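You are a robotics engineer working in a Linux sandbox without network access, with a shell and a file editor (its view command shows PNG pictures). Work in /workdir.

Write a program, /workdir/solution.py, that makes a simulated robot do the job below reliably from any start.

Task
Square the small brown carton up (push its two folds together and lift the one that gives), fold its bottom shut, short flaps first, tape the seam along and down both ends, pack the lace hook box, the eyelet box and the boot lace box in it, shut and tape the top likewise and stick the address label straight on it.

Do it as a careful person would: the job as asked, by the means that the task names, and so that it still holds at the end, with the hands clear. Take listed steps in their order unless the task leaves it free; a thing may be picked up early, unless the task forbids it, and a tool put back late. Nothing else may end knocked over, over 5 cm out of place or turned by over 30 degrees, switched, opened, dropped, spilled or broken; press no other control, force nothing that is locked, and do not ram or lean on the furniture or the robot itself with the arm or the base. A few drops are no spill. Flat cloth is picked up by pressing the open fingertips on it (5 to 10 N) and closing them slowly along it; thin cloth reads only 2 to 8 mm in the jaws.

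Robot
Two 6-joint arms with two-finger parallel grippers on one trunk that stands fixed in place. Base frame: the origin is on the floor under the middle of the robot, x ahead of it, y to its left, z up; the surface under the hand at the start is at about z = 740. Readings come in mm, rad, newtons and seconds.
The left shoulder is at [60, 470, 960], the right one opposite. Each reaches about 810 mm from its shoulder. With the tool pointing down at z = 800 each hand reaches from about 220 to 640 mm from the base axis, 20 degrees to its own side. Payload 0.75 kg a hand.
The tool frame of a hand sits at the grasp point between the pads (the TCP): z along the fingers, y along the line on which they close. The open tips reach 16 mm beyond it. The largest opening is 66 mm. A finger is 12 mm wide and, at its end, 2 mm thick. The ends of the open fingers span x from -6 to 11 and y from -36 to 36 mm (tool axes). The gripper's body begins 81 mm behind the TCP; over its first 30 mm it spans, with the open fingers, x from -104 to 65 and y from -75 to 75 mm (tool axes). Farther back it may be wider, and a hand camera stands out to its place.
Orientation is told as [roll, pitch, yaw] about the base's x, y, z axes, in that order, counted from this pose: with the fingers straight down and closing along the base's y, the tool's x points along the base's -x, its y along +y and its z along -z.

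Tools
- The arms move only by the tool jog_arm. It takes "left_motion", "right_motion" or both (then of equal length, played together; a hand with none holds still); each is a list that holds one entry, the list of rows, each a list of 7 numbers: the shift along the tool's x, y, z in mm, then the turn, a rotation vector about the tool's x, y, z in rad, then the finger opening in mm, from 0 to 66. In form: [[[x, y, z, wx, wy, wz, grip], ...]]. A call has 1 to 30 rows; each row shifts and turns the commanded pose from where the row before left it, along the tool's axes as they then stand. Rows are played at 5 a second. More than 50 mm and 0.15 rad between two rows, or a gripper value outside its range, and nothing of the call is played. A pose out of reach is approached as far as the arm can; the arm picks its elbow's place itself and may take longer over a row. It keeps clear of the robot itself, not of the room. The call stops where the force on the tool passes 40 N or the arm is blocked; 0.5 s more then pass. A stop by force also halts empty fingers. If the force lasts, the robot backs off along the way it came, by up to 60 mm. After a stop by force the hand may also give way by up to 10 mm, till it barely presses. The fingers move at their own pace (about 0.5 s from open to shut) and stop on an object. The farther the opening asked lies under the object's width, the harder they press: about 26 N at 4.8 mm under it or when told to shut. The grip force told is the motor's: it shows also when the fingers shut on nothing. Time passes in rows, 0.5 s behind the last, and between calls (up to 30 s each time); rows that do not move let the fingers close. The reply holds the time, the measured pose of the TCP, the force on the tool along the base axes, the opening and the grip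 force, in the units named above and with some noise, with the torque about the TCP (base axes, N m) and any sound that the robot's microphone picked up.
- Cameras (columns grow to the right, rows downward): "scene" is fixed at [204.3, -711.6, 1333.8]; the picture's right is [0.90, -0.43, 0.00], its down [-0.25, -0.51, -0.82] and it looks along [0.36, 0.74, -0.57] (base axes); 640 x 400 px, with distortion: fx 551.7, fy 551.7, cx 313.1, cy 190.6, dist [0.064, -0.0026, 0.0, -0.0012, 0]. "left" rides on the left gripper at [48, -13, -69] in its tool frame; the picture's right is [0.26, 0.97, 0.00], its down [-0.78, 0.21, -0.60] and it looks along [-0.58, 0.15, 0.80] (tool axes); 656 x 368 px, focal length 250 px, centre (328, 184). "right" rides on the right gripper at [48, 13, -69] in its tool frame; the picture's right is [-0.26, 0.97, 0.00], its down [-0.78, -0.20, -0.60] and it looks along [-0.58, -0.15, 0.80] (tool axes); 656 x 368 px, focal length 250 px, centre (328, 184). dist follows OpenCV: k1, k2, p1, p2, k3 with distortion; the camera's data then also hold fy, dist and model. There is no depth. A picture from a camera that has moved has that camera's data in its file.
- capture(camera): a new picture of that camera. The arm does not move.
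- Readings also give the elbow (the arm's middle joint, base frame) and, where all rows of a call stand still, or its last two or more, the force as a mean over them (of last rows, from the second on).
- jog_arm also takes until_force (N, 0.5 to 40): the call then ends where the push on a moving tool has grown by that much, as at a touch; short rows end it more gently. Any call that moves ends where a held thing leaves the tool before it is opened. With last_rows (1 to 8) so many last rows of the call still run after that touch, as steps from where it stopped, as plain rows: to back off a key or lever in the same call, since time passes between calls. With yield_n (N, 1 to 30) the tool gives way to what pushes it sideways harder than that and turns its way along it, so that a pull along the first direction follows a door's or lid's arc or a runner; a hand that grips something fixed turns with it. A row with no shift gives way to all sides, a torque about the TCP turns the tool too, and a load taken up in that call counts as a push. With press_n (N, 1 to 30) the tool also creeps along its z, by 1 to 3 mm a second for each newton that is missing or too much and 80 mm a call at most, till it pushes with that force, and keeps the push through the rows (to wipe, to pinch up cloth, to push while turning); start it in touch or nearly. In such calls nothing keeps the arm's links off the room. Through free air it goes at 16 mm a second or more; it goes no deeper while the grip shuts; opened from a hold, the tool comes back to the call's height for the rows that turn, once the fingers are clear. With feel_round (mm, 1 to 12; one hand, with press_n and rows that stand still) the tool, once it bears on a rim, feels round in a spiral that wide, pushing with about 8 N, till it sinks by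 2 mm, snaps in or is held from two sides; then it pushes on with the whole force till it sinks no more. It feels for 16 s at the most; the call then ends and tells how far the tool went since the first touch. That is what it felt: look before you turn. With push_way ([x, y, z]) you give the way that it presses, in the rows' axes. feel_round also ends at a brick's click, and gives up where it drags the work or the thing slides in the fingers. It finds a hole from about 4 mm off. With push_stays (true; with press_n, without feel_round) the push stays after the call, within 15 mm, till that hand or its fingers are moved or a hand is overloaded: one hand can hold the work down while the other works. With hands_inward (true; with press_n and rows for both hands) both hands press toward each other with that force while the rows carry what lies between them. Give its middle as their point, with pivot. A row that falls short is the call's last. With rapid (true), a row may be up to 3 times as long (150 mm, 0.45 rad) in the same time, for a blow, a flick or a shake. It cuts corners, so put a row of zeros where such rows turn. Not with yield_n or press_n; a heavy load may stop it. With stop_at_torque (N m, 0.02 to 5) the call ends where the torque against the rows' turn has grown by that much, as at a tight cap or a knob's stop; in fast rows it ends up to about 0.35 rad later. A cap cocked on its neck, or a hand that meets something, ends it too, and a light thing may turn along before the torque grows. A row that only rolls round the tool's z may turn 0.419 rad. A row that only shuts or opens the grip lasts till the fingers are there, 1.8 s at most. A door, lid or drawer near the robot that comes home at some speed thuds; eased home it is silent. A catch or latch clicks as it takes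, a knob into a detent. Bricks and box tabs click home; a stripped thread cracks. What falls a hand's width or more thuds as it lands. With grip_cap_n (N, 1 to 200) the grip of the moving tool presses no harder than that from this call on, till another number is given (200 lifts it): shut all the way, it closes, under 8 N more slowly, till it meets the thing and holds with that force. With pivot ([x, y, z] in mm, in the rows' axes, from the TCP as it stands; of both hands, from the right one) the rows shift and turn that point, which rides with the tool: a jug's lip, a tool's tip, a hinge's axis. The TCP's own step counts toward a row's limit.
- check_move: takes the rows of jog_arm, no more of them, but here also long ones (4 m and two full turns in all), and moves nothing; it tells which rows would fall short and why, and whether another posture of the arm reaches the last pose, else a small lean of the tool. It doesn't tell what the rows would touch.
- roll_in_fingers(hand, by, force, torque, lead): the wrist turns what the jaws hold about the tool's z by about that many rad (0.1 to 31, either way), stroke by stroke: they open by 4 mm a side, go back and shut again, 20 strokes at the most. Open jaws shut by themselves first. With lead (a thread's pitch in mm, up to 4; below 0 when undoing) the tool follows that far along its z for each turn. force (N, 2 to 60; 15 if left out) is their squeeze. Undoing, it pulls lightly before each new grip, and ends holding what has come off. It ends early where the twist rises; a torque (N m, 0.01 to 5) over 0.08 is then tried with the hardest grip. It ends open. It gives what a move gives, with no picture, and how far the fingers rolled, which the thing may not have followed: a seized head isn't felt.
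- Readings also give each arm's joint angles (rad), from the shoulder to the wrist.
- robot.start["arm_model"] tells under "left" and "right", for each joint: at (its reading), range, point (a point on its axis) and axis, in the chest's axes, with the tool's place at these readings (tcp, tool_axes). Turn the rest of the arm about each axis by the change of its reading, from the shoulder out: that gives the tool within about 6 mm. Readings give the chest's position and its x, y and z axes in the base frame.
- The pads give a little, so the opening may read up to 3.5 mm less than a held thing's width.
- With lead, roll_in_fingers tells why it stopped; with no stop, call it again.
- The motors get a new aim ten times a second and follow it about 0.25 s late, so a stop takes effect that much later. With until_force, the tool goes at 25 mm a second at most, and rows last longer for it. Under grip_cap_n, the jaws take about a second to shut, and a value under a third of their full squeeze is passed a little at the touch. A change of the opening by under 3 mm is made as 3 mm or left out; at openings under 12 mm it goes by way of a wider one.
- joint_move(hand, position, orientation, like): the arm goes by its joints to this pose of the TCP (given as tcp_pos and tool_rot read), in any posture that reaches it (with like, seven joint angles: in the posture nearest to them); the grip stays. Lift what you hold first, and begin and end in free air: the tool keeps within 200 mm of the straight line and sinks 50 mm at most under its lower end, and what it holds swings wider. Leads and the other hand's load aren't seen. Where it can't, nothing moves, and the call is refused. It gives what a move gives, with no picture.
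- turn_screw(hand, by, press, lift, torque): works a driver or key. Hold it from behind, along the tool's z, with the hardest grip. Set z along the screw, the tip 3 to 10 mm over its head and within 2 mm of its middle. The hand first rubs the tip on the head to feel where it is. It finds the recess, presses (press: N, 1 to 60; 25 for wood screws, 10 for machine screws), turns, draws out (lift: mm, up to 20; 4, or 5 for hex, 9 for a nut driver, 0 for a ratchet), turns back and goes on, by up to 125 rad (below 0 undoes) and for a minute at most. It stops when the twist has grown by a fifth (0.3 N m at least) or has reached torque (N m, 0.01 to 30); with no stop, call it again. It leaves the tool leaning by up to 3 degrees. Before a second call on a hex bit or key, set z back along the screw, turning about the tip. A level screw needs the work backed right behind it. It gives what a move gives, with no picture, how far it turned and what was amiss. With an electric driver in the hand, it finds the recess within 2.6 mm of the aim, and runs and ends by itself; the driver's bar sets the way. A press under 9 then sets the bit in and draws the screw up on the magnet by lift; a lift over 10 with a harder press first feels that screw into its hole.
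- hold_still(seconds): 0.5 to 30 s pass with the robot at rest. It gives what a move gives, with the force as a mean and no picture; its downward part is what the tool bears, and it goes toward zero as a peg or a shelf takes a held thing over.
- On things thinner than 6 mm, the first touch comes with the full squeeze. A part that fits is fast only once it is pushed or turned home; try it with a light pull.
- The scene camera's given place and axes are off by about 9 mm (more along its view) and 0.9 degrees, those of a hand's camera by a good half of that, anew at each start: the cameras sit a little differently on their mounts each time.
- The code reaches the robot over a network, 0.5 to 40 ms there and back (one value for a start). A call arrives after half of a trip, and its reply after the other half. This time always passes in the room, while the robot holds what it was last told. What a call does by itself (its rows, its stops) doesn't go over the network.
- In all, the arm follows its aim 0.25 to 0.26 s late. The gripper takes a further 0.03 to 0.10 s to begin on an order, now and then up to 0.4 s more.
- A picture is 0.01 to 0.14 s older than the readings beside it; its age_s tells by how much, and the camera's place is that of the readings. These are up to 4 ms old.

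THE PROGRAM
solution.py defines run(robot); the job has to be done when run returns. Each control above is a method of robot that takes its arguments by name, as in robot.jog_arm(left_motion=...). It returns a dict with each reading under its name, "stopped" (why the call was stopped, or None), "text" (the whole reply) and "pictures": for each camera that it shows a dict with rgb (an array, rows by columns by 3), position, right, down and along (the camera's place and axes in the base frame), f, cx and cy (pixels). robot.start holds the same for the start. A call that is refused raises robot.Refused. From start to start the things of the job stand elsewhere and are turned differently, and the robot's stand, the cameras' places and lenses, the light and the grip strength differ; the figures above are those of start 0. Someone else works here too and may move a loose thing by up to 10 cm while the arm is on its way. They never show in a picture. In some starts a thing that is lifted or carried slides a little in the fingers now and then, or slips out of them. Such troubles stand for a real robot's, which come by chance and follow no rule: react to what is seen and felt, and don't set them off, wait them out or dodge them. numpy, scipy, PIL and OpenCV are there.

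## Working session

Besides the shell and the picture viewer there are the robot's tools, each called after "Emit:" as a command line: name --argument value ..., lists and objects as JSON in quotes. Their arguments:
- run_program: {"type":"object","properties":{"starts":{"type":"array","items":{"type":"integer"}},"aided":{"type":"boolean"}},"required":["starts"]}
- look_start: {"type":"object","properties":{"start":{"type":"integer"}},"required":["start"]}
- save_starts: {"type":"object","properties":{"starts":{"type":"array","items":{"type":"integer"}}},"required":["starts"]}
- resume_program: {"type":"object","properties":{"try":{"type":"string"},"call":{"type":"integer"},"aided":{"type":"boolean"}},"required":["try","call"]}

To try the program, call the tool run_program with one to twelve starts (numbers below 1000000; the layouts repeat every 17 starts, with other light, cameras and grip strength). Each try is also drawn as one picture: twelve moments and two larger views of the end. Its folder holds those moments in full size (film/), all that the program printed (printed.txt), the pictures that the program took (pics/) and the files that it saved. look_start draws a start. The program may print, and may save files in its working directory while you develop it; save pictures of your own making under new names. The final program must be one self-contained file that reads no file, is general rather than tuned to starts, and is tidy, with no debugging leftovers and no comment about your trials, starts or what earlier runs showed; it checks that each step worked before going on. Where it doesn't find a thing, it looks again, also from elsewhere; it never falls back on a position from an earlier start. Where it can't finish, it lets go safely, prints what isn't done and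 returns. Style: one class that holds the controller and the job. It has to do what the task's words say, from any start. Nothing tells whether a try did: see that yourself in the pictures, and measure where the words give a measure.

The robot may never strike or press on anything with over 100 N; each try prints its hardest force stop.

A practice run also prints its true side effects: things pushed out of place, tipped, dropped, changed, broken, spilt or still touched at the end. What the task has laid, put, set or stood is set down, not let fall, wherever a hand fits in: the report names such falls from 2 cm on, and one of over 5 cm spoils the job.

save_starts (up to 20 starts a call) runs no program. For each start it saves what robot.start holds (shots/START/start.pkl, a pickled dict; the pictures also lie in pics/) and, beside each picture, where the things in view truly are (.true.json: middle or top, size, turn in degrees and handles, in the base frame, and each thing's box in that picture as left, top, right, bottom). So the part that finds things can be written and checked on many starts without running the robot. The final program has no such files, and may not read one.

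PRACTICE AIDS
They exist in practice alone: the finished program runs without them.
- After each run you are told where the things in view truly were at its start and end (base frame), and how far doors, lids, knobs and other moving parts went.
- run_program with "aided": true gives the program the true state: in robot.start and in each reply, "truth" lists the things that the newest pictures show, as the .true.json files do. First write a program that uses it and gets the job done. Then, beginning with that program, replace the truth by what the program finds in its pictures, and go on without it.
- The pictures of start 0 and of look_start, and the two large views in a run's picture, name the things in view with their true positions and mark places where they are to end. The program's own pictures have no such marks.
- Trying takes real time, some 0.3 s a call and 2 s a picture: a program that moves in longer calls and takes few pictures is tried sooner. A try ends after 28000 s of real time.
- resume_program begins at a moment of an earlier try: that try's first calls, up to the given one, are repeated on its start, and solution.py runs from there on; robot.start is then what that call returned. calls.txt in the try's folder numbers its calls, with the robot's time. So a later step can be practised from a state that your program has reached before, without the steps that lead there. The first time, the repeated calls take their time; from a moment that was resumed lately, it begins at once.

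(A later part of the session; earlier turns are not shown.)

```bash
cd /workdir; cat src/30_vision.py src/40_survey.py
```

```text
    # -------------------------------------------------------------------------------------------------- pictures

    def snap(self, camera):
        """A new picture, freed of distortion and of the camera's colour cast."""
        picture = self.robot.capture(camera=camera)['pictures'][camera]
        rgb = picture['rgb']
        place = picture['position'], np.c_[picture['right'], picture['down'], picture['along']]
        view = Record(camera=camera, f=picture['f'], centre=np.array([picture['cx'], picture['cy']]), scores={},
                      weight=1.0 if camera in SIDE else 0.35)
        if 'dist' in picture:
            matrix = np.array([[view.f, 0, picture['cx']], [0, picture['fy'], picture['cy']], [0, 0, 1]])
            rgb = cv2.undistort(rgb, matrix, np.array(picture['dist']), None, matrix * [1, view.f / picture['fy'], 1])
        if camera in SIDE:
            p, axes = self.read_pose(camera)
            point, turned = self.nominal.setdefault(camera, (axes.T @ (place[0] - p), axes.T @ place[1]))
            view.q = self.read_joints(camera, tip_at(place[0], place[1] @ turned.T, point))
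        self.nominal.setdefault(camera, place)
        smooth = cv2.GaussianBlur(rgb.astype(np.float32), (0, 0), 0.8) + 4
        view.chroma, view.bright = np.log(smooth[..., [0, 2]] / smooth[..., [1]]), smooth.max(2)
        mat = (view.chroma[..., 0] < -0.1) & (view.chroma[..., 1] < 0.05) & (view.bright > 60) & (view.bright < 250)
        known = self.mat_colour.setdefault(camera, [])
        view.white = 1.2 * np.median(view.bright[mat]) if mat.mean() > 0.03 else 190
        if mat.mean() > 0.03:
            known.append(np.median(view.chroma[mat], 0))
        view.chroma -= np.median(known, 0) if known else (-0.25, -0.2)
        return view

    def lens(self, view):
        """Where the camera truly was, and its axes."""
        mount, (p, axes) = self.mount[view.camera], self.nominal[view.camera]
        p, axes = p + mount[:3], turn(mount[3:]) @ axes
        if view.camera == 'scene':
            return p, axes
        tcp, tool = forward(view.camera, view.q + self.arm[view.camera].offset)
        return tcp + tool @ p, tool @ axes

    @staticmethod
    def project(view, lens, points):
        local = (points - lens[0]) @ lens[1]
        return view.centre + view.f * local[..., :2] / np.maximum(local[..., 2:], 1)

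    @staticmethod
    def evidence(view, colours):
        """For each pixel: 1 where it has one of the colours, -1 where it has not, 0 where the dark robot may be."""
        if colours not in view.scores:
            away = {name: np.min([np.hypot(view.chroma[..., 0] - a, view.chroma[..., 1] - b) for a, b in shades], 0)
                    for name, shades in COLOURS.items()}
            light, score = view.bright / view.white, -1

            def nearness(names):
                own, rest = ([away[name] for name in away if (name in names) == wanted] for wanted in (True, False))
                return np.clip((np.min(rest, 0) - np.min(own, 0)) / 0.25, -1, 1)

            grey = nearness({'white'})
            if set(colours) - {'white'}:
                score = nearness(set(colours) - {'white'}) * np.clip((view.bright - 32) / 22, 0, 1)
                score *= np.where(grey > 0, np.clip(10 * light - 4.5, 0, 1), 1)
            if 'white' in colours:
                score = np.maximum(score, np.minimum(grey, np.clip((light - 0.92) / 0.2, -1, 1)))
            view.scores[colours] = score.astype(np.float32)
        return view.scores[colours]

    def outlines(self, view, lens, parts):
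        """The outline of each part in the picture, and each of its corners as a mix of the part's points."""
        found = []
        for part in parts:
            depth, mix = (part - lens[0]) @ lens[1][:, 2] - 12, np.eye(len(part))
            if depth.min() < 0:
                i, j = np.nonzero((depth[:, None] >= 0) & (depth < 0))
                t = (depth[i] / (depth[i] - depth[j]))[:, None]
                mix = np.vstack([mix[depth >= 0], mix[i] * (1 - t) + mix[j] * t])
            pixels = self.project(view, lens, mix @ part).astype(np.float32)
            hull = cv2.convexHull(pixels, returnPoints=False)[:, 0] if len(mix) else []
            found.append((pixels[hull], mix[hull]))
        return found

    @staticmethod
    def silhouette(view, outlines):
        mask = np.zeros(view.bright.shape, np.uint8)
        for pixels, _ in outlines:
            if len(pixels):
                cv2.fillConvexPoly(mask, np.round(pixels * 8).astype(np.int32), 1, shift=3)
        return mask

    def share(self, views, colours, parts):
        """Of the pixels in which the parts should show, the share that has the colours."""
        scores = np.concatenate([self.evidence(view, colours)[self.silhouette(
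            view, self.outlines(view, self.lens(view), parts)) > 0] for view in views])
        return (scores > 0.3).sum() / max(20, (np.abs(scores) > 0.3).sum())

    def edges(self, view, colours, parts, reach):
        """Pair points on the silhouette's rim with the picture's edges within this many pixels of them."""
        lens, points = self.lens(view), np.vstack(parts)
        outlines, first, mixes, normals = self.outlines(view, lens, parts), 0, [np.zeros((0, len(points)))], [[0, 0]]
        for part, (pixels, mix) in zip(parts, outlines):
            for i in range(len(pixels)):
                side = pixels[i] - pixels[i - 1]
                count = int(min(np.hypot(*side) / 5 + 0.6, 70))
                t = (np.arange(count)[:, None] + 0.5) / max(count, 1)
                mixes.append(np.zeros((count, len(points))))
                mixes[-1][:, first:first + len(part)] = mix[i - 1] * (1 - t) + mix[i] * t
                normals += [np.array([side[1], -side[0]]) / (np.hypot(*side) + 1e-9)] * count
            first += len(part)
        mix, normal = np.vstack(mixes), np.reshape(normals[1:], (-1, 2))
        pixel = self.project(view, lens, mix @ points)
        rim = map_coordinates(self.silhouette(view, outlines), (pixel + 1.8 * normal).T[::-1], order=0, cval=1) == 0
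        mix, normal, pixel = mix[rim], normal[rim], pixel[rim]
        offsets = np.arange(-reach - 3, reach + 3.1, 0.5)
        line = pixel[:, None] + normal[:, None] * offsets[:, None]
        profile = map_coordinates(self.evidence(view, colours), line.T[::-1], order=1).T
        window = np.lib.stride_tricks.sliding_window_view(profile, 13, axis=1)
        inner, outer = window[..., :5].mean(2), window[..., 8:].mean(2)
        fall = np.minimum(inner, -outer)
        best = (fall - 0.25 * np.abs(offsets[6:-6]) / reach - 0.3 * np.abs(window[..., 6])).argmax(1)
        each = np.arange(len(best))
        good = fall[each, best] > 0.4
        crossing = offsets[6 + best] + 0.25 * np.clip(window[each, best, 2:11].sum(1), -4, 4)
        middle = window[:, window.shape[1] // 2]
        in_sight = good | (np.minimum(np.abs(middle[:, 1]), np.abs(middle[:, 11])) > 0.5)
        return Record(view=view, mix=mix[good], normal=normal[good], in_sight=in_sight.sum(),
                      level=((pixel * normal).sum(1) + crossing)[good])

    def slips(self, edges, parts):
        """By how many pixels the rim of the parts lies off each edge."""
        pixels = self.project(edges.view, self.lens(edges.view), edges.mix @ np.vstack(parts))
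        return (pixels * edges.normal).sum(1) - edges.level

    def align(self, views, colours, shape, guess, spread, reaches):
        """Fit a shape's parameters to the edges; gives them, and the share of the rim in sight that lies on one."""
        free, at = np.flatnonzero(spread), np.array(guess, float)
        scale = np.array(spread, float)[free]

        def residuals(values):
            at[free] = values
            parts = shape(at)
            slips = [self.slips(edges, parts) * edges.view.weight / max(1, reach / 5) for edges in paired]
            soft = np.concatenate(slips)
            return np.r_[np.sign(soft) * np.sqrt(np.log1p(soft ** 2)), 2 * (values - np.take(guess, free)) / scale]

        for reach in reaches:
            paired = [self.edges(view, colours, shape(at), reach) for view in views]
            at[free] = least_squares(residuals, at[free].copy(), x_scale=scale, diff_step=None, max_nfev=12).x
        close = sum((np.abs(self.slips(edges, shape(at))) < 2).sum() * edges.view.weight for edges in paired)
        return at, close / max(25, sum(edges.in_sight * edges.view.weight for edges in paired))

    def climb(self, views, colours, shape, guess, spread):
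        """Shift a shape's parameters step by step till it covers as much of its colours as it can."""
        lenses = [self.lens(view) for view in views]

        def cover(at):
            parts = shape(at)
            return sum(view.weight * float(np.vdot(self.evidence(view, colours), self.silhouette(
                view, self.outlines(view, lens, parts)))) for view, lens in zip(views, lenses))

        at, best = np.array(guess, float), cover(guess)
        for size in (1, 0.5, 0.25, 0.12, 0.06):
            for _ in range(8):
                before = best
                for i, sign in product(np.flatnonzero(spread), (1, -1)):
                    trial = at + np.eye(len(at))[i] * sign * size * spread[i]
                    value = cover(trial)
                    if value > best + 15 * size:
                        at, best = trial, value
                if best == before:
                    break
        return at

    def plan_view(self, views, colours, z):
        """The evidence as it falls on a level plane over the table, in cells of 5 mm; also the cells' places."""
        cells = np.stack(np.meshgrid(np.arange(160, 720, 5.0), np.arange(-800, 520, 5.0), [z], indexing='ij'), 3)[:, :, 0]
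        seen = np.array([map_coordinates(self.evidence(view, colours), self.project(
            view, self.lens(view), cells).T[::-1], order=1).T for view in views])
        return seen.sum(0) / np.maximum(np.abs(seen).sum(0), 1), cells

    def scan(self, views, thing):
        """Search the table for the place and yaw at which a thing that shows all the marking colours fits best."""
        z = min(np.vstack(thing.shape(thing.at))[:, 2].max() - 3, TABLE + 80)
        seen, cells = self.plan_view(views, thing.colours, z)
        marked = [np.maximum(self.plan_view(views, (mark,), z)[0], 0) for mark in thing.marks]
        best = -np.inf, thing.at
        for yaw in thing.yaws:
            inside = np.zeros((121, 121), np.uint8)
            for part in thing.shape(np.r_[0, 0, yaw, thing.at[3:]]):
                cv2.fillConvexPoly(inside, cv2.convexHull(np.round(part[:, 1::-1] / 5 + 60).astype(np.int32)), 1)
            near = cv2.dilate(inside, np.ones((7, 7), np.uint8))
            match = cv2.filter2D(seen, -1, 1.5 * inside - 0.5 * near, borderType=cv2.BORDER_CONSTANT)
            for mark in marked:
                match *= np.minimum(1, cv2.filter2D(mark, -1, near / (0.15 * inside.sum())))
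            if match.max() > best[0]:
                best = match.max(), np.r_[cells.reshape(-1, 3)[match.argmax(), :2], yaw, thing.at[3:]]
        return best[1]

    def measure(self, views, thing, guess):
        """Fit a thing to the views, starting from a guess; gives the fit and its support."""
        rough = self.climb(views, thing.colours, thing.shape, guess, thing.spread)
        return self.align(views, thing.colours, thing.shape, rough, thing.spread, (7, 4, 3))

    def vantage(self, hand, target, azimuth, dip, distance, roll=0):
        """The pose from which the hand's camera sees the target in this direction, clear of the fingers."""
        axes = pointing(azimuth, dip, roll) @ spin(1, np.radians(14))
        return tip_at(target - distance * pointing(azimuth, dip)[:, 2], axes, np.array([48, 13 * SIDE[hand], -69]))

    def peek(self, hand, target, azimuth, dip, distance):
        """A picture of the target from as near to this direction and distance as the arm gets."""
        changes = product((0, 15, -15, 35, -35, 60, -60, 90, -90), (0, 12, -12, 25, -25), (0, 40, -40, 90, 160),
                          (0, 30, -30, 70, -70))
        ranked = sorted(changes, key=lambda change: np.abs(change) @ [1, 1.2, 0.35, 0.5])
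        self.prepare(hand, ((None, [self.vantage(hand, target, azimuth + a, dip + b, distance + c, roll)])
                            for a, b, c, roll in ranked), enough=20)
        return self.snap(hand)

    # ---------------------------------------------------------------------------------------------------- survey

    def calibration_poses(self, hand, count):
        """Joint angles, as different from each other as can be, at which the hand's camera sees the flat carton."""
        carton, obstacles, usable = self.things['carton'].at, self.obstacles(), []
        for _ in range(2500):
            target = np.r_[carton[:2], TABLE] + yawed(carton[2]) @ self.random.uniform([-70, -80, 0], [210, 80, 0])
            pose = self.vantage(hand, target, *self.random.uniform([-180, 35, 200, -180], [180, 90, 430, 180]))
            q = inverse(hand, [pose], self.random.choice([1, -1]))
            if np.isfinite(q).all() and abs(q[0, 4]) > 0.3 and self.room(hand, q, obstacles)[0] > 25:
                usable.append(q[0])
        usable, chosen = np.array(usable), [self.arm[hand].goal]
        for _ in range(count):
            nearest = np.linalg.norm((usable[:, None] - chosen) * [2, 2, 2, 1, 1.5, 1], axis=2).min(1)
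            chosen.append(usable[nearest.argmax()])
        for i in range(1, count):
            chosen[i:] = sorted(chosen[i:], key=lambda q: len(joint_line(chosen[i - 1], q)))
        return chosen[1:]

    def calibrate(self, views):
        """Find the joints' offsets and the cameras' mounts from views of the flat carton; gives the fit's support."""
        carton = self.things['carton']

        def shape(values):
            self.mount = dict(zip(self.mount, values[3:21].reshape(3, 6).copy()))
            for hand, offset in zip(SIDE, np.radians(values[21:]).reshape(2, 6)):
                arm = self.arm[hand]
                arm.goal, arm.offset = arm.goal + offset - arm.offset, offset
            return carton.shape(np.r_[values[:3], carton.at[3]])

        spread = [40, 40, 8] + [15, 15, 15, 1.5, 1.5, 1.5] + [12, 12, 12, 1, 1, 1] * 2 + [2, 1, 1, 5, 5, 5] * 2
        values, support = self.align(views, carton.colours, shape, np.r_[carton.at[:3], np.zeros(30)], spread,
                                     (45, 30, 20, 12, 7, 4, 3))
        shape(values)
        carton.at[:3] = values[:3]
        return support

    def overview(self, hand, spread=0):
        """Pictures of a hand's half of the table, taken from a little elsewhere if a spread is given."""
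        side, views = SIDE[hand], []
        for x, y in product((320, 490), [170 if hand == 'left' else -500]):
            target = np.r_[[x, y] + self.random.normal(0, spread, 2), TABLE + 30]
            views.append(self.peek(hand, target, side * self.random.normal(12, spread), 70, 370))
        return views

    def add(self, name, shape, at, marks=(), more=(), spread=(12, 12, 8, 0), yaws=range(-90, 90, 10), bulk=None):
        """Enter a thing: its shape, the parameters of that and their spread, its colours, and what it fills."""
        self.things[name] = Record(shape=shape, at=np.array(at, float), spread=spread, marks=marks, colours=marks + more,
                                   yaws=yaws, bulk=bulk)
        return self.things[name]

    def recognise(self, name, views, guess):
        """Fit a thing to the views from this guess on, and take the fit if they bear it out."""
        thing = self.things[name]
        at, support = self.measure(views, thing, guess)
        if support > 0.45 and self.share(views, thing.colours, thing.shape(at)) > 0.6:
            thing.at = at
        return thing.at is at

    def find(self, name, views, hand):
        """Search the table for a thing; if these views do not show it well, look again from elsewhere."""
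        for attempt in range(4):
            if self.recognise(name, views, self.scan(views, self.things[name])):
                return
            views = self.overview(hand, 40) + (self.overview(other(hand), 40) if attempt else [])
        raise RuntimeError(f'the {name} was not found')

    def refresh(self, name, views, hand):
        """Measure a thing anew, or search for it if it has gone; gives how far it is from where it was thought."""
        thing = self.things[name]
        before = thing.at
        if not self.recognise(name, views, before):
            self.find(name, views, hand)
        return np.linalg.norm(thing.at[:2] - before[:2]) + 1.5 * abs(wrap(thing.at[2] - before[2], 180))

    def inspect(self, name, *hands, dip=50, distance=380):
        """Measure a thing with these hands' cameras and the scene camera; gives the views."""
        middle, views = np.vstack(self.things[name].shape(self.things[name].at)).mean(0), []
        for hand in hands:
            views.append(self.peek(hand, middle, bearing(middle - shoulder(hand)), dip, distance))
            self.park(hand)
        views.append(self.snap('scene'))
        self.refresh(name, views, hands[0])
        return views

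    def reach_for(self, hand, name, way, choices, opening, ignore=()):
        """Go to the start of the best way to a thing, and again as long as it is then seen elsewhere; gives the way."""
        for _ in range(4):
            choice = self.prepare(hand, ((choice, way(*choice)) for choice in choices), (name, *ignore), opening)
            goal = self.arm[hand].goal
            if self.refresh(name, [self.snap(hand)], hand) < 15 and self.arm[hand].goal is goal:
                return way(*choice)
        raise RuntimeError(f'the {name} does not stay in its place')

    def survey(self):
        """Calibrate on the flat carton, then find everything else."""
        self.add('unknown', resting([block((520, 1400, 85))]), (450, -100, 0, TABLE))
        for camera in self.mount:
            self.snap(camera)
        for hand in SIDE:
            self.park(hand)
        carton = self.add('carton', lying_carton, (400, 0, 0, 2), ('card',), ('amber',), yaws=range(-175, 0, 5))
        for _ in range(3):
            views = [self.snap('scene')]
            self.find('carton', views, 'right')
            for hand in SIDE:
                for q in self.calibration_poses(hand, 11):
                    with suppress(RuntimeError):
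                        self.travel(hand, q)
                        views.append(self.snap(hand))
                self.park(hand)
            views.append(self.snap('scene'))
            before, after = (self.measure([view], carton, carton.at)[0] for view in (views[0], views[-1]))
            if np.abs(before - after).max() < 4 and self.calibrate(views[:-1]) > 0.7:
                break
        else:
            raise RuntimeError('the cameras could not be calibrated')
        left, right = self.overview('left') + views[-1:], self.overview('right') + views[-1:]
        for name, (colour, size) in GOODS.items():
            self.add(name, resting([block(size)]), (400, 0, 0, TABLE + BOARD[2]), (colour, 'white'))
            self.find(name, left, 'left')
        board = self.add('board', resting([block(BOARD)]), (400, 0, 0, TABLE), ('card',))
        board.at = self.measure(left, board, np.r_[self.things['eyelet box'].at[:3], TABLE])[0]
        self.add('label', resting([block(LABEL)]), (400, 0, 0, TABLE + FEEDER[2]), ('white',),
                 bulk=resting([block(LABEL), block(FEEDER, 25) - Z * FEEDER[2]]))
        self.find('label', left, 'left')
        self.add('tape gun', resting(GUN_BODY[:2]), (400, 0, 0, TABLE + 29), ('red', 'amber'), ('cloth',),
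                 yaws=range(-180, 180, 10), bulk=resting(GUN_BODY))
        self.find('tape gun', right, 'right')
        del self.things['unknown']
```

```bash
cd /workdir; cat src/50_square.py
```

```text
    # ----------------------------------------------------------------------------------- squaring and standing up

    def by_lying(self, along, up):
        """A point by the lying carton: from the middle of its lower wall toward its right fold, and over the table."""
        at = self.things['carton'].at
        return np.r_[at[:2], TABLE + up] + along * level(at[2])

    def lower_finger(self, along, up, axes, out):
        """The pose that has the end of the lower finger, this far off the tool's axis, at a point by the carton."""
        return tip_at(self.by_lying(along, up), axes, FINGERTIP - Y * out * np.sign(axes[2, 1]))

    def stop_way(self, heading, dip, roll):
        """How the shut left fingers come to stand on the table, with their upper edge against the left fold."""
        axes = pointing(self.things['carton'].at[2] + heading, dip, roll)
        return [self.lower_finger(along, up, axes, 2.5) for along, up in ((-140, 95), (-114, 12), (-104, 0))]

    def hook(self, roll, angle, out=0, dx=0, dz=0):
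        """The pose of the right fingertip at the right fold, or this far out from it, with the carton thus open."""
        along, up, _ = blend(X, Y, angle) * (2 * SHORT + 1 + out)
        axes = pointing(self.things['carton'].at[2] + 180, 65, roll)
        return self.lower_finger(LONG + along + dx, CARD + up + dz, axes, 20)

    def hook_way(self, roll):
        first = self.things['carton'].at[3]
        return [self.hook(roll, first, 15, 0, 85), self.hook(roll, first, 11)] + [
            self.hook(roll, angle) for angle in np.linspace(first, 133, 6)]

    def squaring_room(self, enough):
        """The least room that hands and carton would have in squaring it and standing it up, where it lies."""
        at, ignore = self.things['carton'].at, ('carton', 'table', *SIDE)
        room = self.leeway('carton', lying_carton(np.r_[at[:3], 133]), False)
        for hand, way, choices, opening in (('right', self.hook_way, ROLLS, 40), ('left', self.stop_way, STOPS, 0),
                                            ('right', self.raising_way, RAISINGS, 40)):
            if room >= enough:
                options = ((choice, way(*choice)) for choice in choices)
                room = min(room, self.choose(hand, options, ignore, opening, enough).room)
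        return room

    def roomy_place(self):
        """The nearest place for the flat carton that leaves good room to work, or else as much as there is."""
        carton = self.things['carton']
        here = carton.at
        places = [np.array([*place, here[3]], float)
                  for place in product(range(340, 480, 15), range(-240, -50, 15), range(-111, -68, 7))]
        places.sort(key=lambda at: np.linalg.norm((at - here) * [1, 1, 3, 0]))
        try:
            for enough in (16, 10, 5, 0):
                for carton.at in places:
                    if self.leeway('carton', lying_carton(carton.at)) > enough and self.squaring_room(enough) >= enough:
                        return carton.at
        finally:
            carton.at = here
        raise RuntimeError('there is no room to square the carton')

    def slide_flat(self):
        """Press on the flat carton with both hands and slide it to where there is room to work on it."""
        carton, goal = self.things['carton'], self.roomy_place()

        def way(hand, heading, dip):
            pose = tip_at(np.array([SHORT + 100 * SIDE[hand], 0, 3 * CARD]), pointing(heading, dip))
            start, end = (absolute((np.r_[at[:2], TABLE], yawed(at[2])), pose) for at in (carton.at, goal))
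            return [shifted(start, 80 * Z), start, end, shifted(end, 40 * Z)]

        ways = {}
        for hand, headings in (('left', (30, 0, 60, 90)), ('right', (120, 90, 150))):
            choices = list(product(headings, (65, 80, 50, 40)))
            ways[hand] = self.reach_for(hand, 'carton', partial(way, hand), choices, 30, ['table'])
        self.move(**{hand: shifted(ways[hand][1], 8 * Z) for hand in SIDE})
        self.move(4, 3, **{hand: (*ways[hand][1], -8 * Z) for hand in SIDE})
        self.move(8, **{hand: (*end, 4 * unit(end[0] - start[0]) - 8 * Z) for hand, (_, start, end, _) in ways.items()})
        self.move(4, 3, **{hand: ways[hand][2] for hand in SIDE})
        carton.at = goal
        self.move(8, **{hand: ways[hand][3] for hand in SIDE})
        self.park('left')
        self.inspect('carton', 'right')

    def break_open(self, roll, height):
        """Push the flat carton's folds together and lift the right one, which gives only if met at its crease."""
        carton, along = self.things['carton'], level(self.things['carton'].at[2])
        stop = self.aim('left')
        self.move(4, 2, right=(*self.hook(roll, 0, 10, 0, -CARD), -8 * Z))
        table = self.miss('right')[2]
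        self.move(3, right=self.hook(roll, 0, 8, 0, table + height - CARD))
        self.settle('right', within=0.5)
        for angle, force in ((0, 6), (0, 22), (17, 22), (35, 10)):
            rise = 0 if angle else height - CARD
            self.move(5, 4, left=(*stop, force * along), right=(*self.hook(roll, angle, 0, 0, table + rise), -force * along))
            if (angle, force) == (0, 6):
                carton.at[:2] += np.clip((self.miss('right') - self.miss('left')) @ along + 1, -8, 8) * along[:2]
        if (self.miss('right') - self.miss('left')) @ along > 7:
            self.move(5, right=(*self.hook(roll, 2, 0, 0, table), -10 * along), left=(*stop, 10 * along))
            self.move(5, right=self.hook(roll, 2, 10, 0, table), left=shifted(stop, -5 * along))
            return False
        return True

    def square_up(self):
        """Open the flat carton, and lean it over the other way till its creases let it stand square."""
        carton, heights = self.things['carton'], [8, 9.5, 6.5, 10.5, 8, 7, 9]
        carton.spread = (12, 12, 5, 20)
        while carton.at[3] < 84:
            if not heights:
                raise RuntimeError('the carton does not open square')
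            for enough in (8, 4, 0):
                if carton.at[3] < 8 and self.squaring_room(enough) < enough:
                    self.slide_flat()
            self.reach_for('left', 'carton', self.stop_way, STOPS, 0, ['table'])
            roll, = self.prepare('right', ((choice, self.hook_way(*choice)) for choice in ROLLS), ('carton', 'table'), 40)
            if self.refresh('carton', [self.snap('right'), self.snap('left')], 'right') < 15:
                self.open_carton(roll, heights.pop(0))
            self.inspect('carton', 'right')

    def open_carton(self, roll, height):
        carton = self.things['carton']
        axes, angle = self.aim('left')[1], carton.at[3]
        self.move(left=self.lower_finger(-114, 12, axes, 2.5), right=self.hook(roll, angle, 11, 0, 8))
        self.settle(*SIDE)
        self.move(4, left=(*self.lower_finger(-112, 0, axes, 2.5), -5 * Z))
        self.move(4, left=self.lower_finger(-104, self.miss('left')[2] - 1, axes, 2.5))
        if angle > 8 or self.break_open(roll, height):
            self.move(5, left=self.aim('left'), right=self.hook(roll, angle if angle > 8 else 35, 0, -8))
            self.play(right=[self.hook(roll, a, 0, -7) for a in np.linspace(max(angle, 35), 82, 13)])
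            self.move(3, right=self.hook(roll, 82, 0, -6, -6))
            carton.at[3] = 90
            self.nudge('left', 15 * unit(Z - axes[:, 2]))
            self.withdraw('left', 190)
            self.play(right=[self.hook(roll, a, 0, -9, -6) for a in np.linspace(82, 130, 13)])
            self.wait(30)
            self.play(right=[self.hook(roll, a, 0, -9, np.interp(a, (70, 100, 130), (12, 0, -6)))
                             for a in range(125, 69, -5)])
            self.nudge('right', 40 * Z)
        else:
            self.withdraw('left')
        self.withdraw('right', 70)
        self.park('left')

    @staticmethod
    def pinch(crease, yaw, pitch, heading=0, aside=0, back=38):
        """The pose of the fingers on a long flap; it rises by this pitch from its crease, toward the carton's right."""
        axes = yawed(yaw - 90) @ spin(1, np.radians(pitch))
        return tip_at(crease + axes @ [-back, aside, 0], axes @ pointing(heading, 0, -90), 3 * X)

    @staticmethod
    def right_crease(spot, rim):
        return np.r_[spot[:2], rim] + (SHORT + CARD / 2) * level(spot[2] - 90)

    def free_spot(self, spot, shape):
        """The place nearest to this one at which the standing carton is clear of all else."""
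        for shift in SHIFTS:
            at = np.r_[np.add(spot[:2], shift), spot[2], 90, np.zeros(4)]
            if self.leeway('carton', shape(at)) > 15:
                return at
        raise RuntimeError('there is no free place for the carton')

    def raising_way(self, heading, dip, early, spot=FOLDING_SPOT):
        """How the right hand takes the lying carton by its upper bottom flap and stands it on its top flaps."""
        yaw = self.things['carton'].at[2] + 180
        crease = self.by_lying(0, 2 * SHORT + 1.5 * CARD) + HIGH * level(yaw + 90)
        end = self.right_crease(spot, TABLE + FLAP + 2 * HIGH)
        rise = 40 * level(yaw - 90) * (1 - early) + early * (end - crease) * [1, 1, 0] + 90 * Z
        swing = [self.pinch(crease + rise * [t, t, np.sin(min(1, 1.6 * t) * np.pi / 2)], yaw, dip + (90 - dip) * t, heading)
                 for t in np.linspace(0, 1, 12)]
        before = self.pinch(crease, yaw, dip, heading, back=100)
        return [shifted(before, 30 * Z), before, *swing, self.pinch(end + 50 * Z, spot[2], 90, heading),
                self.pinch(end + 12 * Z, spot[2], 90, heading), self.pinch(end, spot[2], 90, heading)]

    def carry_by_flap(self, way):
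        """Shut the fingers on a flap at the way's first pose, carry the carton along it and let go."""
        self.move(12, right=way[0])
        self.settle('right')
        if not 1 < self.fingers('right', 0) < 7:
            raise RuntimeError('the fingers missed the flap')
        self.play(right=[pose for a, b in zip(way, way[1:-1]) for pose in between(a, b, 15, 4.5)])
        self.settle('right')
        self.move(5, right=way[-1])
        self.fingers('right', 36)

    def stand_up(self):
        """Stand the squared carton on its top flaps."""
        carton, spot = self.things['carton'], self.free_spot(FOLDING_SPOT, upturned_carton)
        way = self.reach_for('right', 'carton', self.raising_way, [(*choice, spot) for choice in RAISINGS], 40)
        self.move(right=way[1])
        self.carry_by_flap(way[2:])
        spot[3] = carton.at[3]
        self.stands(upturned_carton, spot, TABLE + FLAP + 2 * HIGH)
        self.nudge('right', -80 * self.aim('right')[1][:, 2])
        self.inspect('carton', 'right', 'left')

    def stands(self, shape, at, rim):
        """Note that the carton now stands with open flaps, whose long creases are at this height."""
        self.add('carton', shape, at, ('card',), ('amber',), (12, 12, 6, 5, 15, 15, 15, 15), range(-30, 150, 10)).rim = rim

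    def shift_carton(self, spot):
        """Lift the empty carton by a long flap and stand it on the free place nearest to the spot."""
        carton = self.things['carton']
        spot = self.free_spot(spot, carton.shape)

        def way(heading):
            pitch = 90 - carton.at[4]
            start = self.pinch(self.right_crease(carton.at, carton.rim), carton.at[2], pitch, heading)
            end = self.pinch(self.right_crease(spot, carton.rim), spot[2], pitch, heading)
            return [shifted(start, -85 * start[1][:, 2]), start, shifted(start, 25 * Z), shifted(end, 25 * Z),
                    shifted(end, 10 * Z), end]

        self.carry_by_flap(self.reach_for('right', 'carton', way, [(0,), (15,), (-15,)], 36)[1:])
        carton.at[:3] = spot[:3]
        self.nudge('right', -80 * self.aim('right')[1][:, 2])
        self.inspect('carton', 'right', 'left')
```

```bash
cd /workdir; cat src/60_shut.py
```

```text
    # ---------------------------------------------------------------------------------------------------- flaps

    def by_carton(self, along, across, up=0):
        """A point by the standing carton: from the middle of its upper creases toward its far end, left and up."""
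        carton = self.things['carton']
        x, y, yaw, corner = carton.at[:4]
        return np.r_[x, y, carton.rim + up] + along * level(yaw) + across * level(yaw + corner)

    def on_flap(self, flap, angle, radius, axes, aside=0, gap=0):
        """The pose with the fingertips on the outside of a flap (right, far, left, near) that is folded this far."""
        inward = level(self.things['carton'].at[2] + 90 + 90 * flap)
        crease = self.by_carton(*((0, -SHORT), (LONG, 0), (0, SHORT), (-LONG, 0))[flap], -CARD * (flap % 2))
        face = blend(-inward, Z, angle)
        gap += CARD + 5 * abs(axes[:, 0] @ face)
        return tip_at(crease + aside * np.cross(inward, Z) + radius * blend(Z, inward, angle) + gap * face, axes)

    def pushing(self, flap, angle, dips, roll, aside=0, gap=0):
        """The pose of a hand that folds a flap from behind; it dips more steeply as the flap goes down."""
        axes = pointing(self.things['carton'].at[2] + 90 + 90 * flap, np.interp(angle, (0, 90), dips), roll)
        return self.on_flap(flap, angle, np.interp(angle, (0, 90), (52, 47)), axes, aside, gap)

    def face_flaps(self, pushers, opening):
        """Bring each hand behind its flap; gives for each its pose as a function of the flap's angle."""
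        poses = {}
        for hand, (flap, dips, rolls, aside) in pushers.items():
            first = min(self.things['carton'].at[4 + flap], 0)

            def way(roll):
                behind = self.pushing(flap, first, dips, roll, aside, 30)
                return [shifted(behind, 40 * Z), behind] + [self.pushing(flap, a, dips, roll, aside) for a in (0, 50, 100)]

            roll = self.prepare(hand, ((roll, way(roll)) for roll in rolls), ['carton'], opening)
            poses[hand] = partial(self.pushing, flap, dips=dips, roll=roll, aside=aside)
        self.move(**{hand: poses[hand](min(self.things['carton'].at[4 + pushers[hand][0]], 0), gap=12) for hand in poses})
        self.settle(*poses)
        return poses

    def fold_both(self, poses, left, right):
        """Fold two flaps at once, each from one angle to another."""
        count = int(max(np.ptp(left), np.ptp(right)) / 5) + 2
        self.play(left=[poses['left'](a) for a in np.linspace(*left, count)],
                  right=[poses['right'](a) for a in np.linspace(*right, count)])

    def start_short_flaps(self):
        """Fold both short flaps in at once, since one hand alone would only push the empty carton away."""
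        poses = self.face_flaps({'right': (3, (35, 42), (180, 0), 0), 'left': (1, (35, 42), (0, 180), 0)}, 40)
        self.fold_both(poses, (0, 95), (0, 95))
        self.wait(3)
        self.fold_both(poses, (95, 35), (95, 35))
        self.things['carton'].at[[5, 7]] = 50
        for hand in SIDE:
            self.withdraw(hand, 70)
            self.park(hand)
        self.inspect('carton', 'right')
        if min(self.things['carton'].at[[5, 7]]) < 25:
            raise RuntimeError('a short flap still stands')

    def crease_short_flaps(self):
        """Press each short flap deep into the carton and keep it there, so that it springs back only to level."""
        carton = self.things['carton']
        for flap in (1, 3):
            first = min(carton.at[4 + flap] - 15, 40)

            def pose(side, angle, gap=0):
                axes = pointing(carton.at[2] + 90 * side, 83)
                radius, beside = np.interp(angle, (0, 45, 90), (58, 55, 45)), np.interp(angle, (0, 45, 90), (6, 0, -1))
                return self.on_flap(flap, angle, radius, axes, 20 * side * (2 - flap), gap + beside)

            def way(side):
                return [shifted(pose(side, first, 8), 75 * Z), pose(side, first, 8), pose(side, 90), pose(side, 150)]

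            side = self.prepare('right', ((side, way(side)) for side in (1, -1)), ['carton'], 0)
            self.move(right=pose(side, first, 8))
            self.settle('right')
            self.play(right=[pose(side, a) for a in np.arange(first, 150, 4)] + [pose(side, 150)])
            self.wait(30)
            self.play(right=[pose(side, a) for a in range(146, 65, -4)])
            self.nudge('right', 100 * Z)
            carton.at[4 + flap] = 85
            self.inspect('carton', 'right', *(['left'] if flap == 3 else []))
            if carton.at[4 + flap] < 60:
                raise RuntimeError('a short flap does not stay down')

    def holding(self, along, across, up, heading, force=0):
        """The pose of the open left fingertips on the shut long flaps."""
        axes = pointing(self.things['carton'].at[2] - 90 + heading, 35)
        return (*tip_at(self.by_carton(along, across, up), axes, FINGERTIP + 5 * X), -force * Z)

    def shut_long_flaps(self):
        """Fold the long flaps down, and leave the left hand on them with a fingertip on each."""
        carton = self.things['carton']
        poses = self.face_flaps({'right': (0, (45, 55), (180, 0), 10), 'left': (2, (38, 36), (0,), 35)}, 50)
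        self.fold_both(poses, (0, 35), (0, 35))
        if max(np.linalg.norm(self.miss(hand)) for hand in SIDE) > 13:
            self.fold_both(poses, (35, -10), (35, -10))
            raise RuntimeError('a long flap catches on a short one')
        for left, right in (((35, 20), (35, 70)), ((20, 15), (70, 100)), ((15, 98), (100, 100))):
            self.fold_both(poses, left, right)
        self.move(8, left=self.holding(-55, 14, -3, -30))
        self.move(5, left=self.holding(-58, -2, -3, -35))
        carton.at[4:8] = 90
        self.withdraw('right', 100)

    # --------------------------------------------------------------------------------------------------- taping

    def place_of(self, name):
        at = self.things[name].at
        return np.r_[at[:2], at[3]], yawed(at[2])

    def take_up(self, hand, name, grip, weight=0):
        """Note that the hand now holds a thing; grip is the tool's pose in the thing's axes."""
        arm = self.arm[hand]
        arm.held, arm.grasp = (name, self.things.pop(name)), grip
        thing = arm.held[1]
        points = (dots((thing.bulk or thing.shape)(np.zeros(4))) - grip[0]) @ grip[1]
        points = points[np.linalg.norm(points, axis=1) > 30]
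        arm.spheres = np.c_[points, np.full(len(points), 3)][::len(points) // 150 + 1]
        arm.loads = [((GUN_ROLL - grip[0]) @ grip[1], weight * Z)]

    def put_down(self, hand):
        """Note that the hand holds its thing no longer; gives the thing."""
        arm = self.arm[hand]
        (name, thing), arm.held = arm.held, None
        arm.spheres, arm.loads, arm.tip = np.zeros((0, 4)), [], FINGERTIP
        self.things[name] = thing
        return thing

    def gun_way(self, dip):
        """How the right hand takes the lying gun: so that the handle's end comes to bear under the gripper's body."""
        place = self.place_of('tape gun')
        return [absolute(place, (GUN_GRIP + off, pointing(0, dip))) for off in ([-30, 0, 75], [-18, 0, 10], 0, 90 * Z)]

    def fetch_gun(self):
        _, near, grasp, above = self.reach_for('right', 'tape gun', self.gun_way, [(35,)], 54)
        self.move(right=near)
        self.settle('right')
        self.move(10, right=grasp)
        self.settle('right')
        if not 16 < self.fingers('right', 0) < 28:
            raise RuntimeError("the fingers missed the gun's handle")
        self.take_up('right', 'tape gun', (GUN_GRIP, pointing(0, 35 - GUN_DROOP)), GUN_WEIGHT)
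        self.move(12, right=above)

    def gauge_gun(self):
        """See how the gun sits in the fingers."""
        arm, pose = self.arm['right'], self.pose('right')
        gun = arm.held[1]

        def grasp(at):
            return GUN_GRIP + at[:3], turn(at[3:]) @ pointing(0, 35 - GUN_DROOP)

        def shape(at):
            return placed(GUN_BODY[:2], *absolute(pose, relative(grasp(at), (np.zeros(3), np.eye(3)))))

        seen = Record(colours=gun.colours, shape=shape, spread=(4, 0.5, 3, 1, 4, 1.5))
        at, support = self.measure([self.snap(camera) for camera in self.mount], seen, np.zeros(6))
        if support < 0.4 or abs(at[4]) > 15:
            raise RuntimeError('the gun does not sit right in the fingers')
        arm.grasp = grasp(at)
        arm.tip = (GUN_ROLLER - arm.grasp[0]) @ arm.grasp[1]

    def rolling(self, along, up, pitch, push=0, press=0):
        """The pose that has the gun's roller at this place on the seam's line, with the gun's nose down by pitch."""
        yaw = self.things['carton'].at[2]
        axes = yawed(yaw) @ spin(1, np.radians(pitch)) @ np.c_[X, Z, -Y]
        origin = self.by_carton(along, 0, CARD + up) - axes @ GUN_ROLLER
        return (*absolute((origin, axes), self.arm['right'].grasp), push * level(yaw) - press * Z)

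    def run_tape(self):
        """Roll the tape up the far wall, along the seam and down the near wall, and cut it there."""
        def roll(*stations, step=6):
            for station in stations:
                self.move(step, 3, right=self.rolling(*station))

        wall = LONG + CARD + 12
        way = [self.rolling(*station)[:2] for station in ((145, -5, 74), (130, -48, 80), (112, 18, 74), (62, 12, 62),
                                                           (-122, 12, 42), (-wall, -54, 50))]
        self.prepare('right', [(None, way)], ['carton', 'left'])
        self.gauge_gun()
        self.move(12, right=self.rolling(135, -48, 80), left=self.holding(-58, -2, -1, -35, 15))
        self.settle('right')
        self.heard = ''
        roll((wall, -48, 80, -12), step=4)
        self.wait(2)
        roll((wall, 0, 78, -12), (112, 18, 74), (95, 16, 70), (92, 12, 68, 0, 20), (62, 12, 62, 0, 20))
        if 'rip' not in self.heard:
            raise RuntimeError('the tape did not stick')
        for station in ((-64, 0, 14, -35), (-68, 68, 19, -35), (-40, 70, 25, 0), (0, 55, 20, 0)):
            self.move(12, left=self.holding(*station))
        self.move(6, left=self.holding(0, 55, 0, 0, 10))
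        roll((-20, 12, 55, 0, 20), (-92, 12, 46, 0, 20), step=8)
        roll((-95, 12, 46), (-122, 12, 42), (-122, -8, 42), (-wall, -12, 42, 10), (-wall, -50, 42, 10))
        for pitch in (50, 58, 66):
            if 'snap' not in self.heard:
                roll((-wall, -54, pitch, 8), step=5)
        cut = 'snap' in self.heard
        roll((-135, -54, 55), (-135, 45, 55), step=12)
        self.move(6, left=self.holding(0, 55, 12, 0))
        self.withdraw('left')
        if not cut:
            raise RuntimeError('the tape was not cut')

    def return_gun(self):
        """Lay the gun down where it was taken from."""
        arm = self.arm['right']
        at = arm.held[1].at
        rest = absolute((np.r_[at[:2], at[3]], yawed(at[2])), arm.grasp)
        self.prepare('right', [(None, [shifted(rest, 90 * Z), shifted(rest, 15 * Z)])], ['table'])
        self.move(right=shifted(rest, 15 * Z))
        self.settle('right')
        self.move(4, right=rest)
        self.put_down('right')
        self.fingers('right', 54)
        self.move(10, right=shifted(rest, yawed(at[2]) @ [-18, 0, 10]))
        self.move(right=shifted(rest, yawed(at[2]) @ [-30, 0, 85]))

    def shut_and_tape(self):
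        carton = self.things['carton']
        if min(carton.at[[5, 7]]) < 75:
            self.crease_short_flaps()
        self.inspect('tape gun', 'right', dip=70, distance=330)
        self.shut_long_flaps()
        self.fetch_gun()
        self.run_tape()
        self.return_gun()
        self.park('left')
        self.inspect('carton', 'right', 'left', dip=35)
        if min(carton.at[[4, 6]]) < 75:
            raise RuntimeError('the tape does not keep the flaps shut')

    # ---------------------------------------------------------------------------------------------- turning over

    def clamping(self, hand, spot, part, lift, gap=0, force=0):
        """The pose of a hand on its long wall, when this part of the carton's half turn to the spot is done."""
        at = self.things['carton'].at
        yaw = at[2] + (spot[2] - at[2]) * part - 12 * np.sin(np.pi * part)
        inward = level(yaw + 90 * SIDE[hand])
        turned = turn(180 * part * level(yaw - 90))
        low = (brick((-LONG - CARD, 0, -FLAP - 36), (LONG + CARD, 0, 68.5)) @ (turned @ yawed(yaw)).T)[:, 2].min()
        middle = np.r_[at[:2] + (spot[:2] - at[:2]) * part, TABLE - low + lift]
        if hand == 'left':
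            axes = pointing(yaw - 90, 10)
        else:
            axes = frame(blend(inward, -turned[:, 2], 10 - 20 * part), turned[:, 2])
        return (*tip_at(middle - inward * (SHORT + CARD + gap + 5 * abs(axes[:, 0] @ inward)), axes), force * inward)

    def turn_over(self):
        """Clamp the carton between both hands and turn it end over end; the shut left fingers are its pivot."""
        spot = self.free_spot(TURNED_SPOT, upright_carton)

        def both(*where):
            return {hand: self.clamping(hand, spot, *where) for hand in SIDE}

        for hand, opening in (('right', 56), ('left', 0)):
            beside = self.clamping(hand, spot, 0, 0, 25)[:2]
            way = [shifted(beside, 60 * Z), beside] + [self.clamping(hand, spot, t, 22)[:2] for t in np.linspace(0, 1, 9)]
            self.prepare(hand, [(None, way + [self.clamping(hand, spot, 1, 0, 30)[:2]])], ['carton'], opening)
        self.move(**both(0, 0, 25))
        self.settle(*SIDE)
        self.move(8, **both(0, 0, 1))
        self.move(8, 4, **both(0, 0, 0, 18))
        self.move(5, **both(0, 22, 0, 18))
        self.play(**{hand: [self.clamping(hand, spot, t, 22, 0, 18) for t in np.linspace(0, 1, 46)] for hand in SIDE})
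        self.move(4, **both(1, -1, 0, 18))
        self.move(4, 3, **both(1, -1))
        self.move(10, **both(1, 0, 30))
        self.stands(upright_carton, spot, TABLE + CARD + 2 * HIGH - 1)
        for hand in SIDE:
            self.nudge(hand, 130 * Z)
        self.inspect('carton', 'right', 'left')
```

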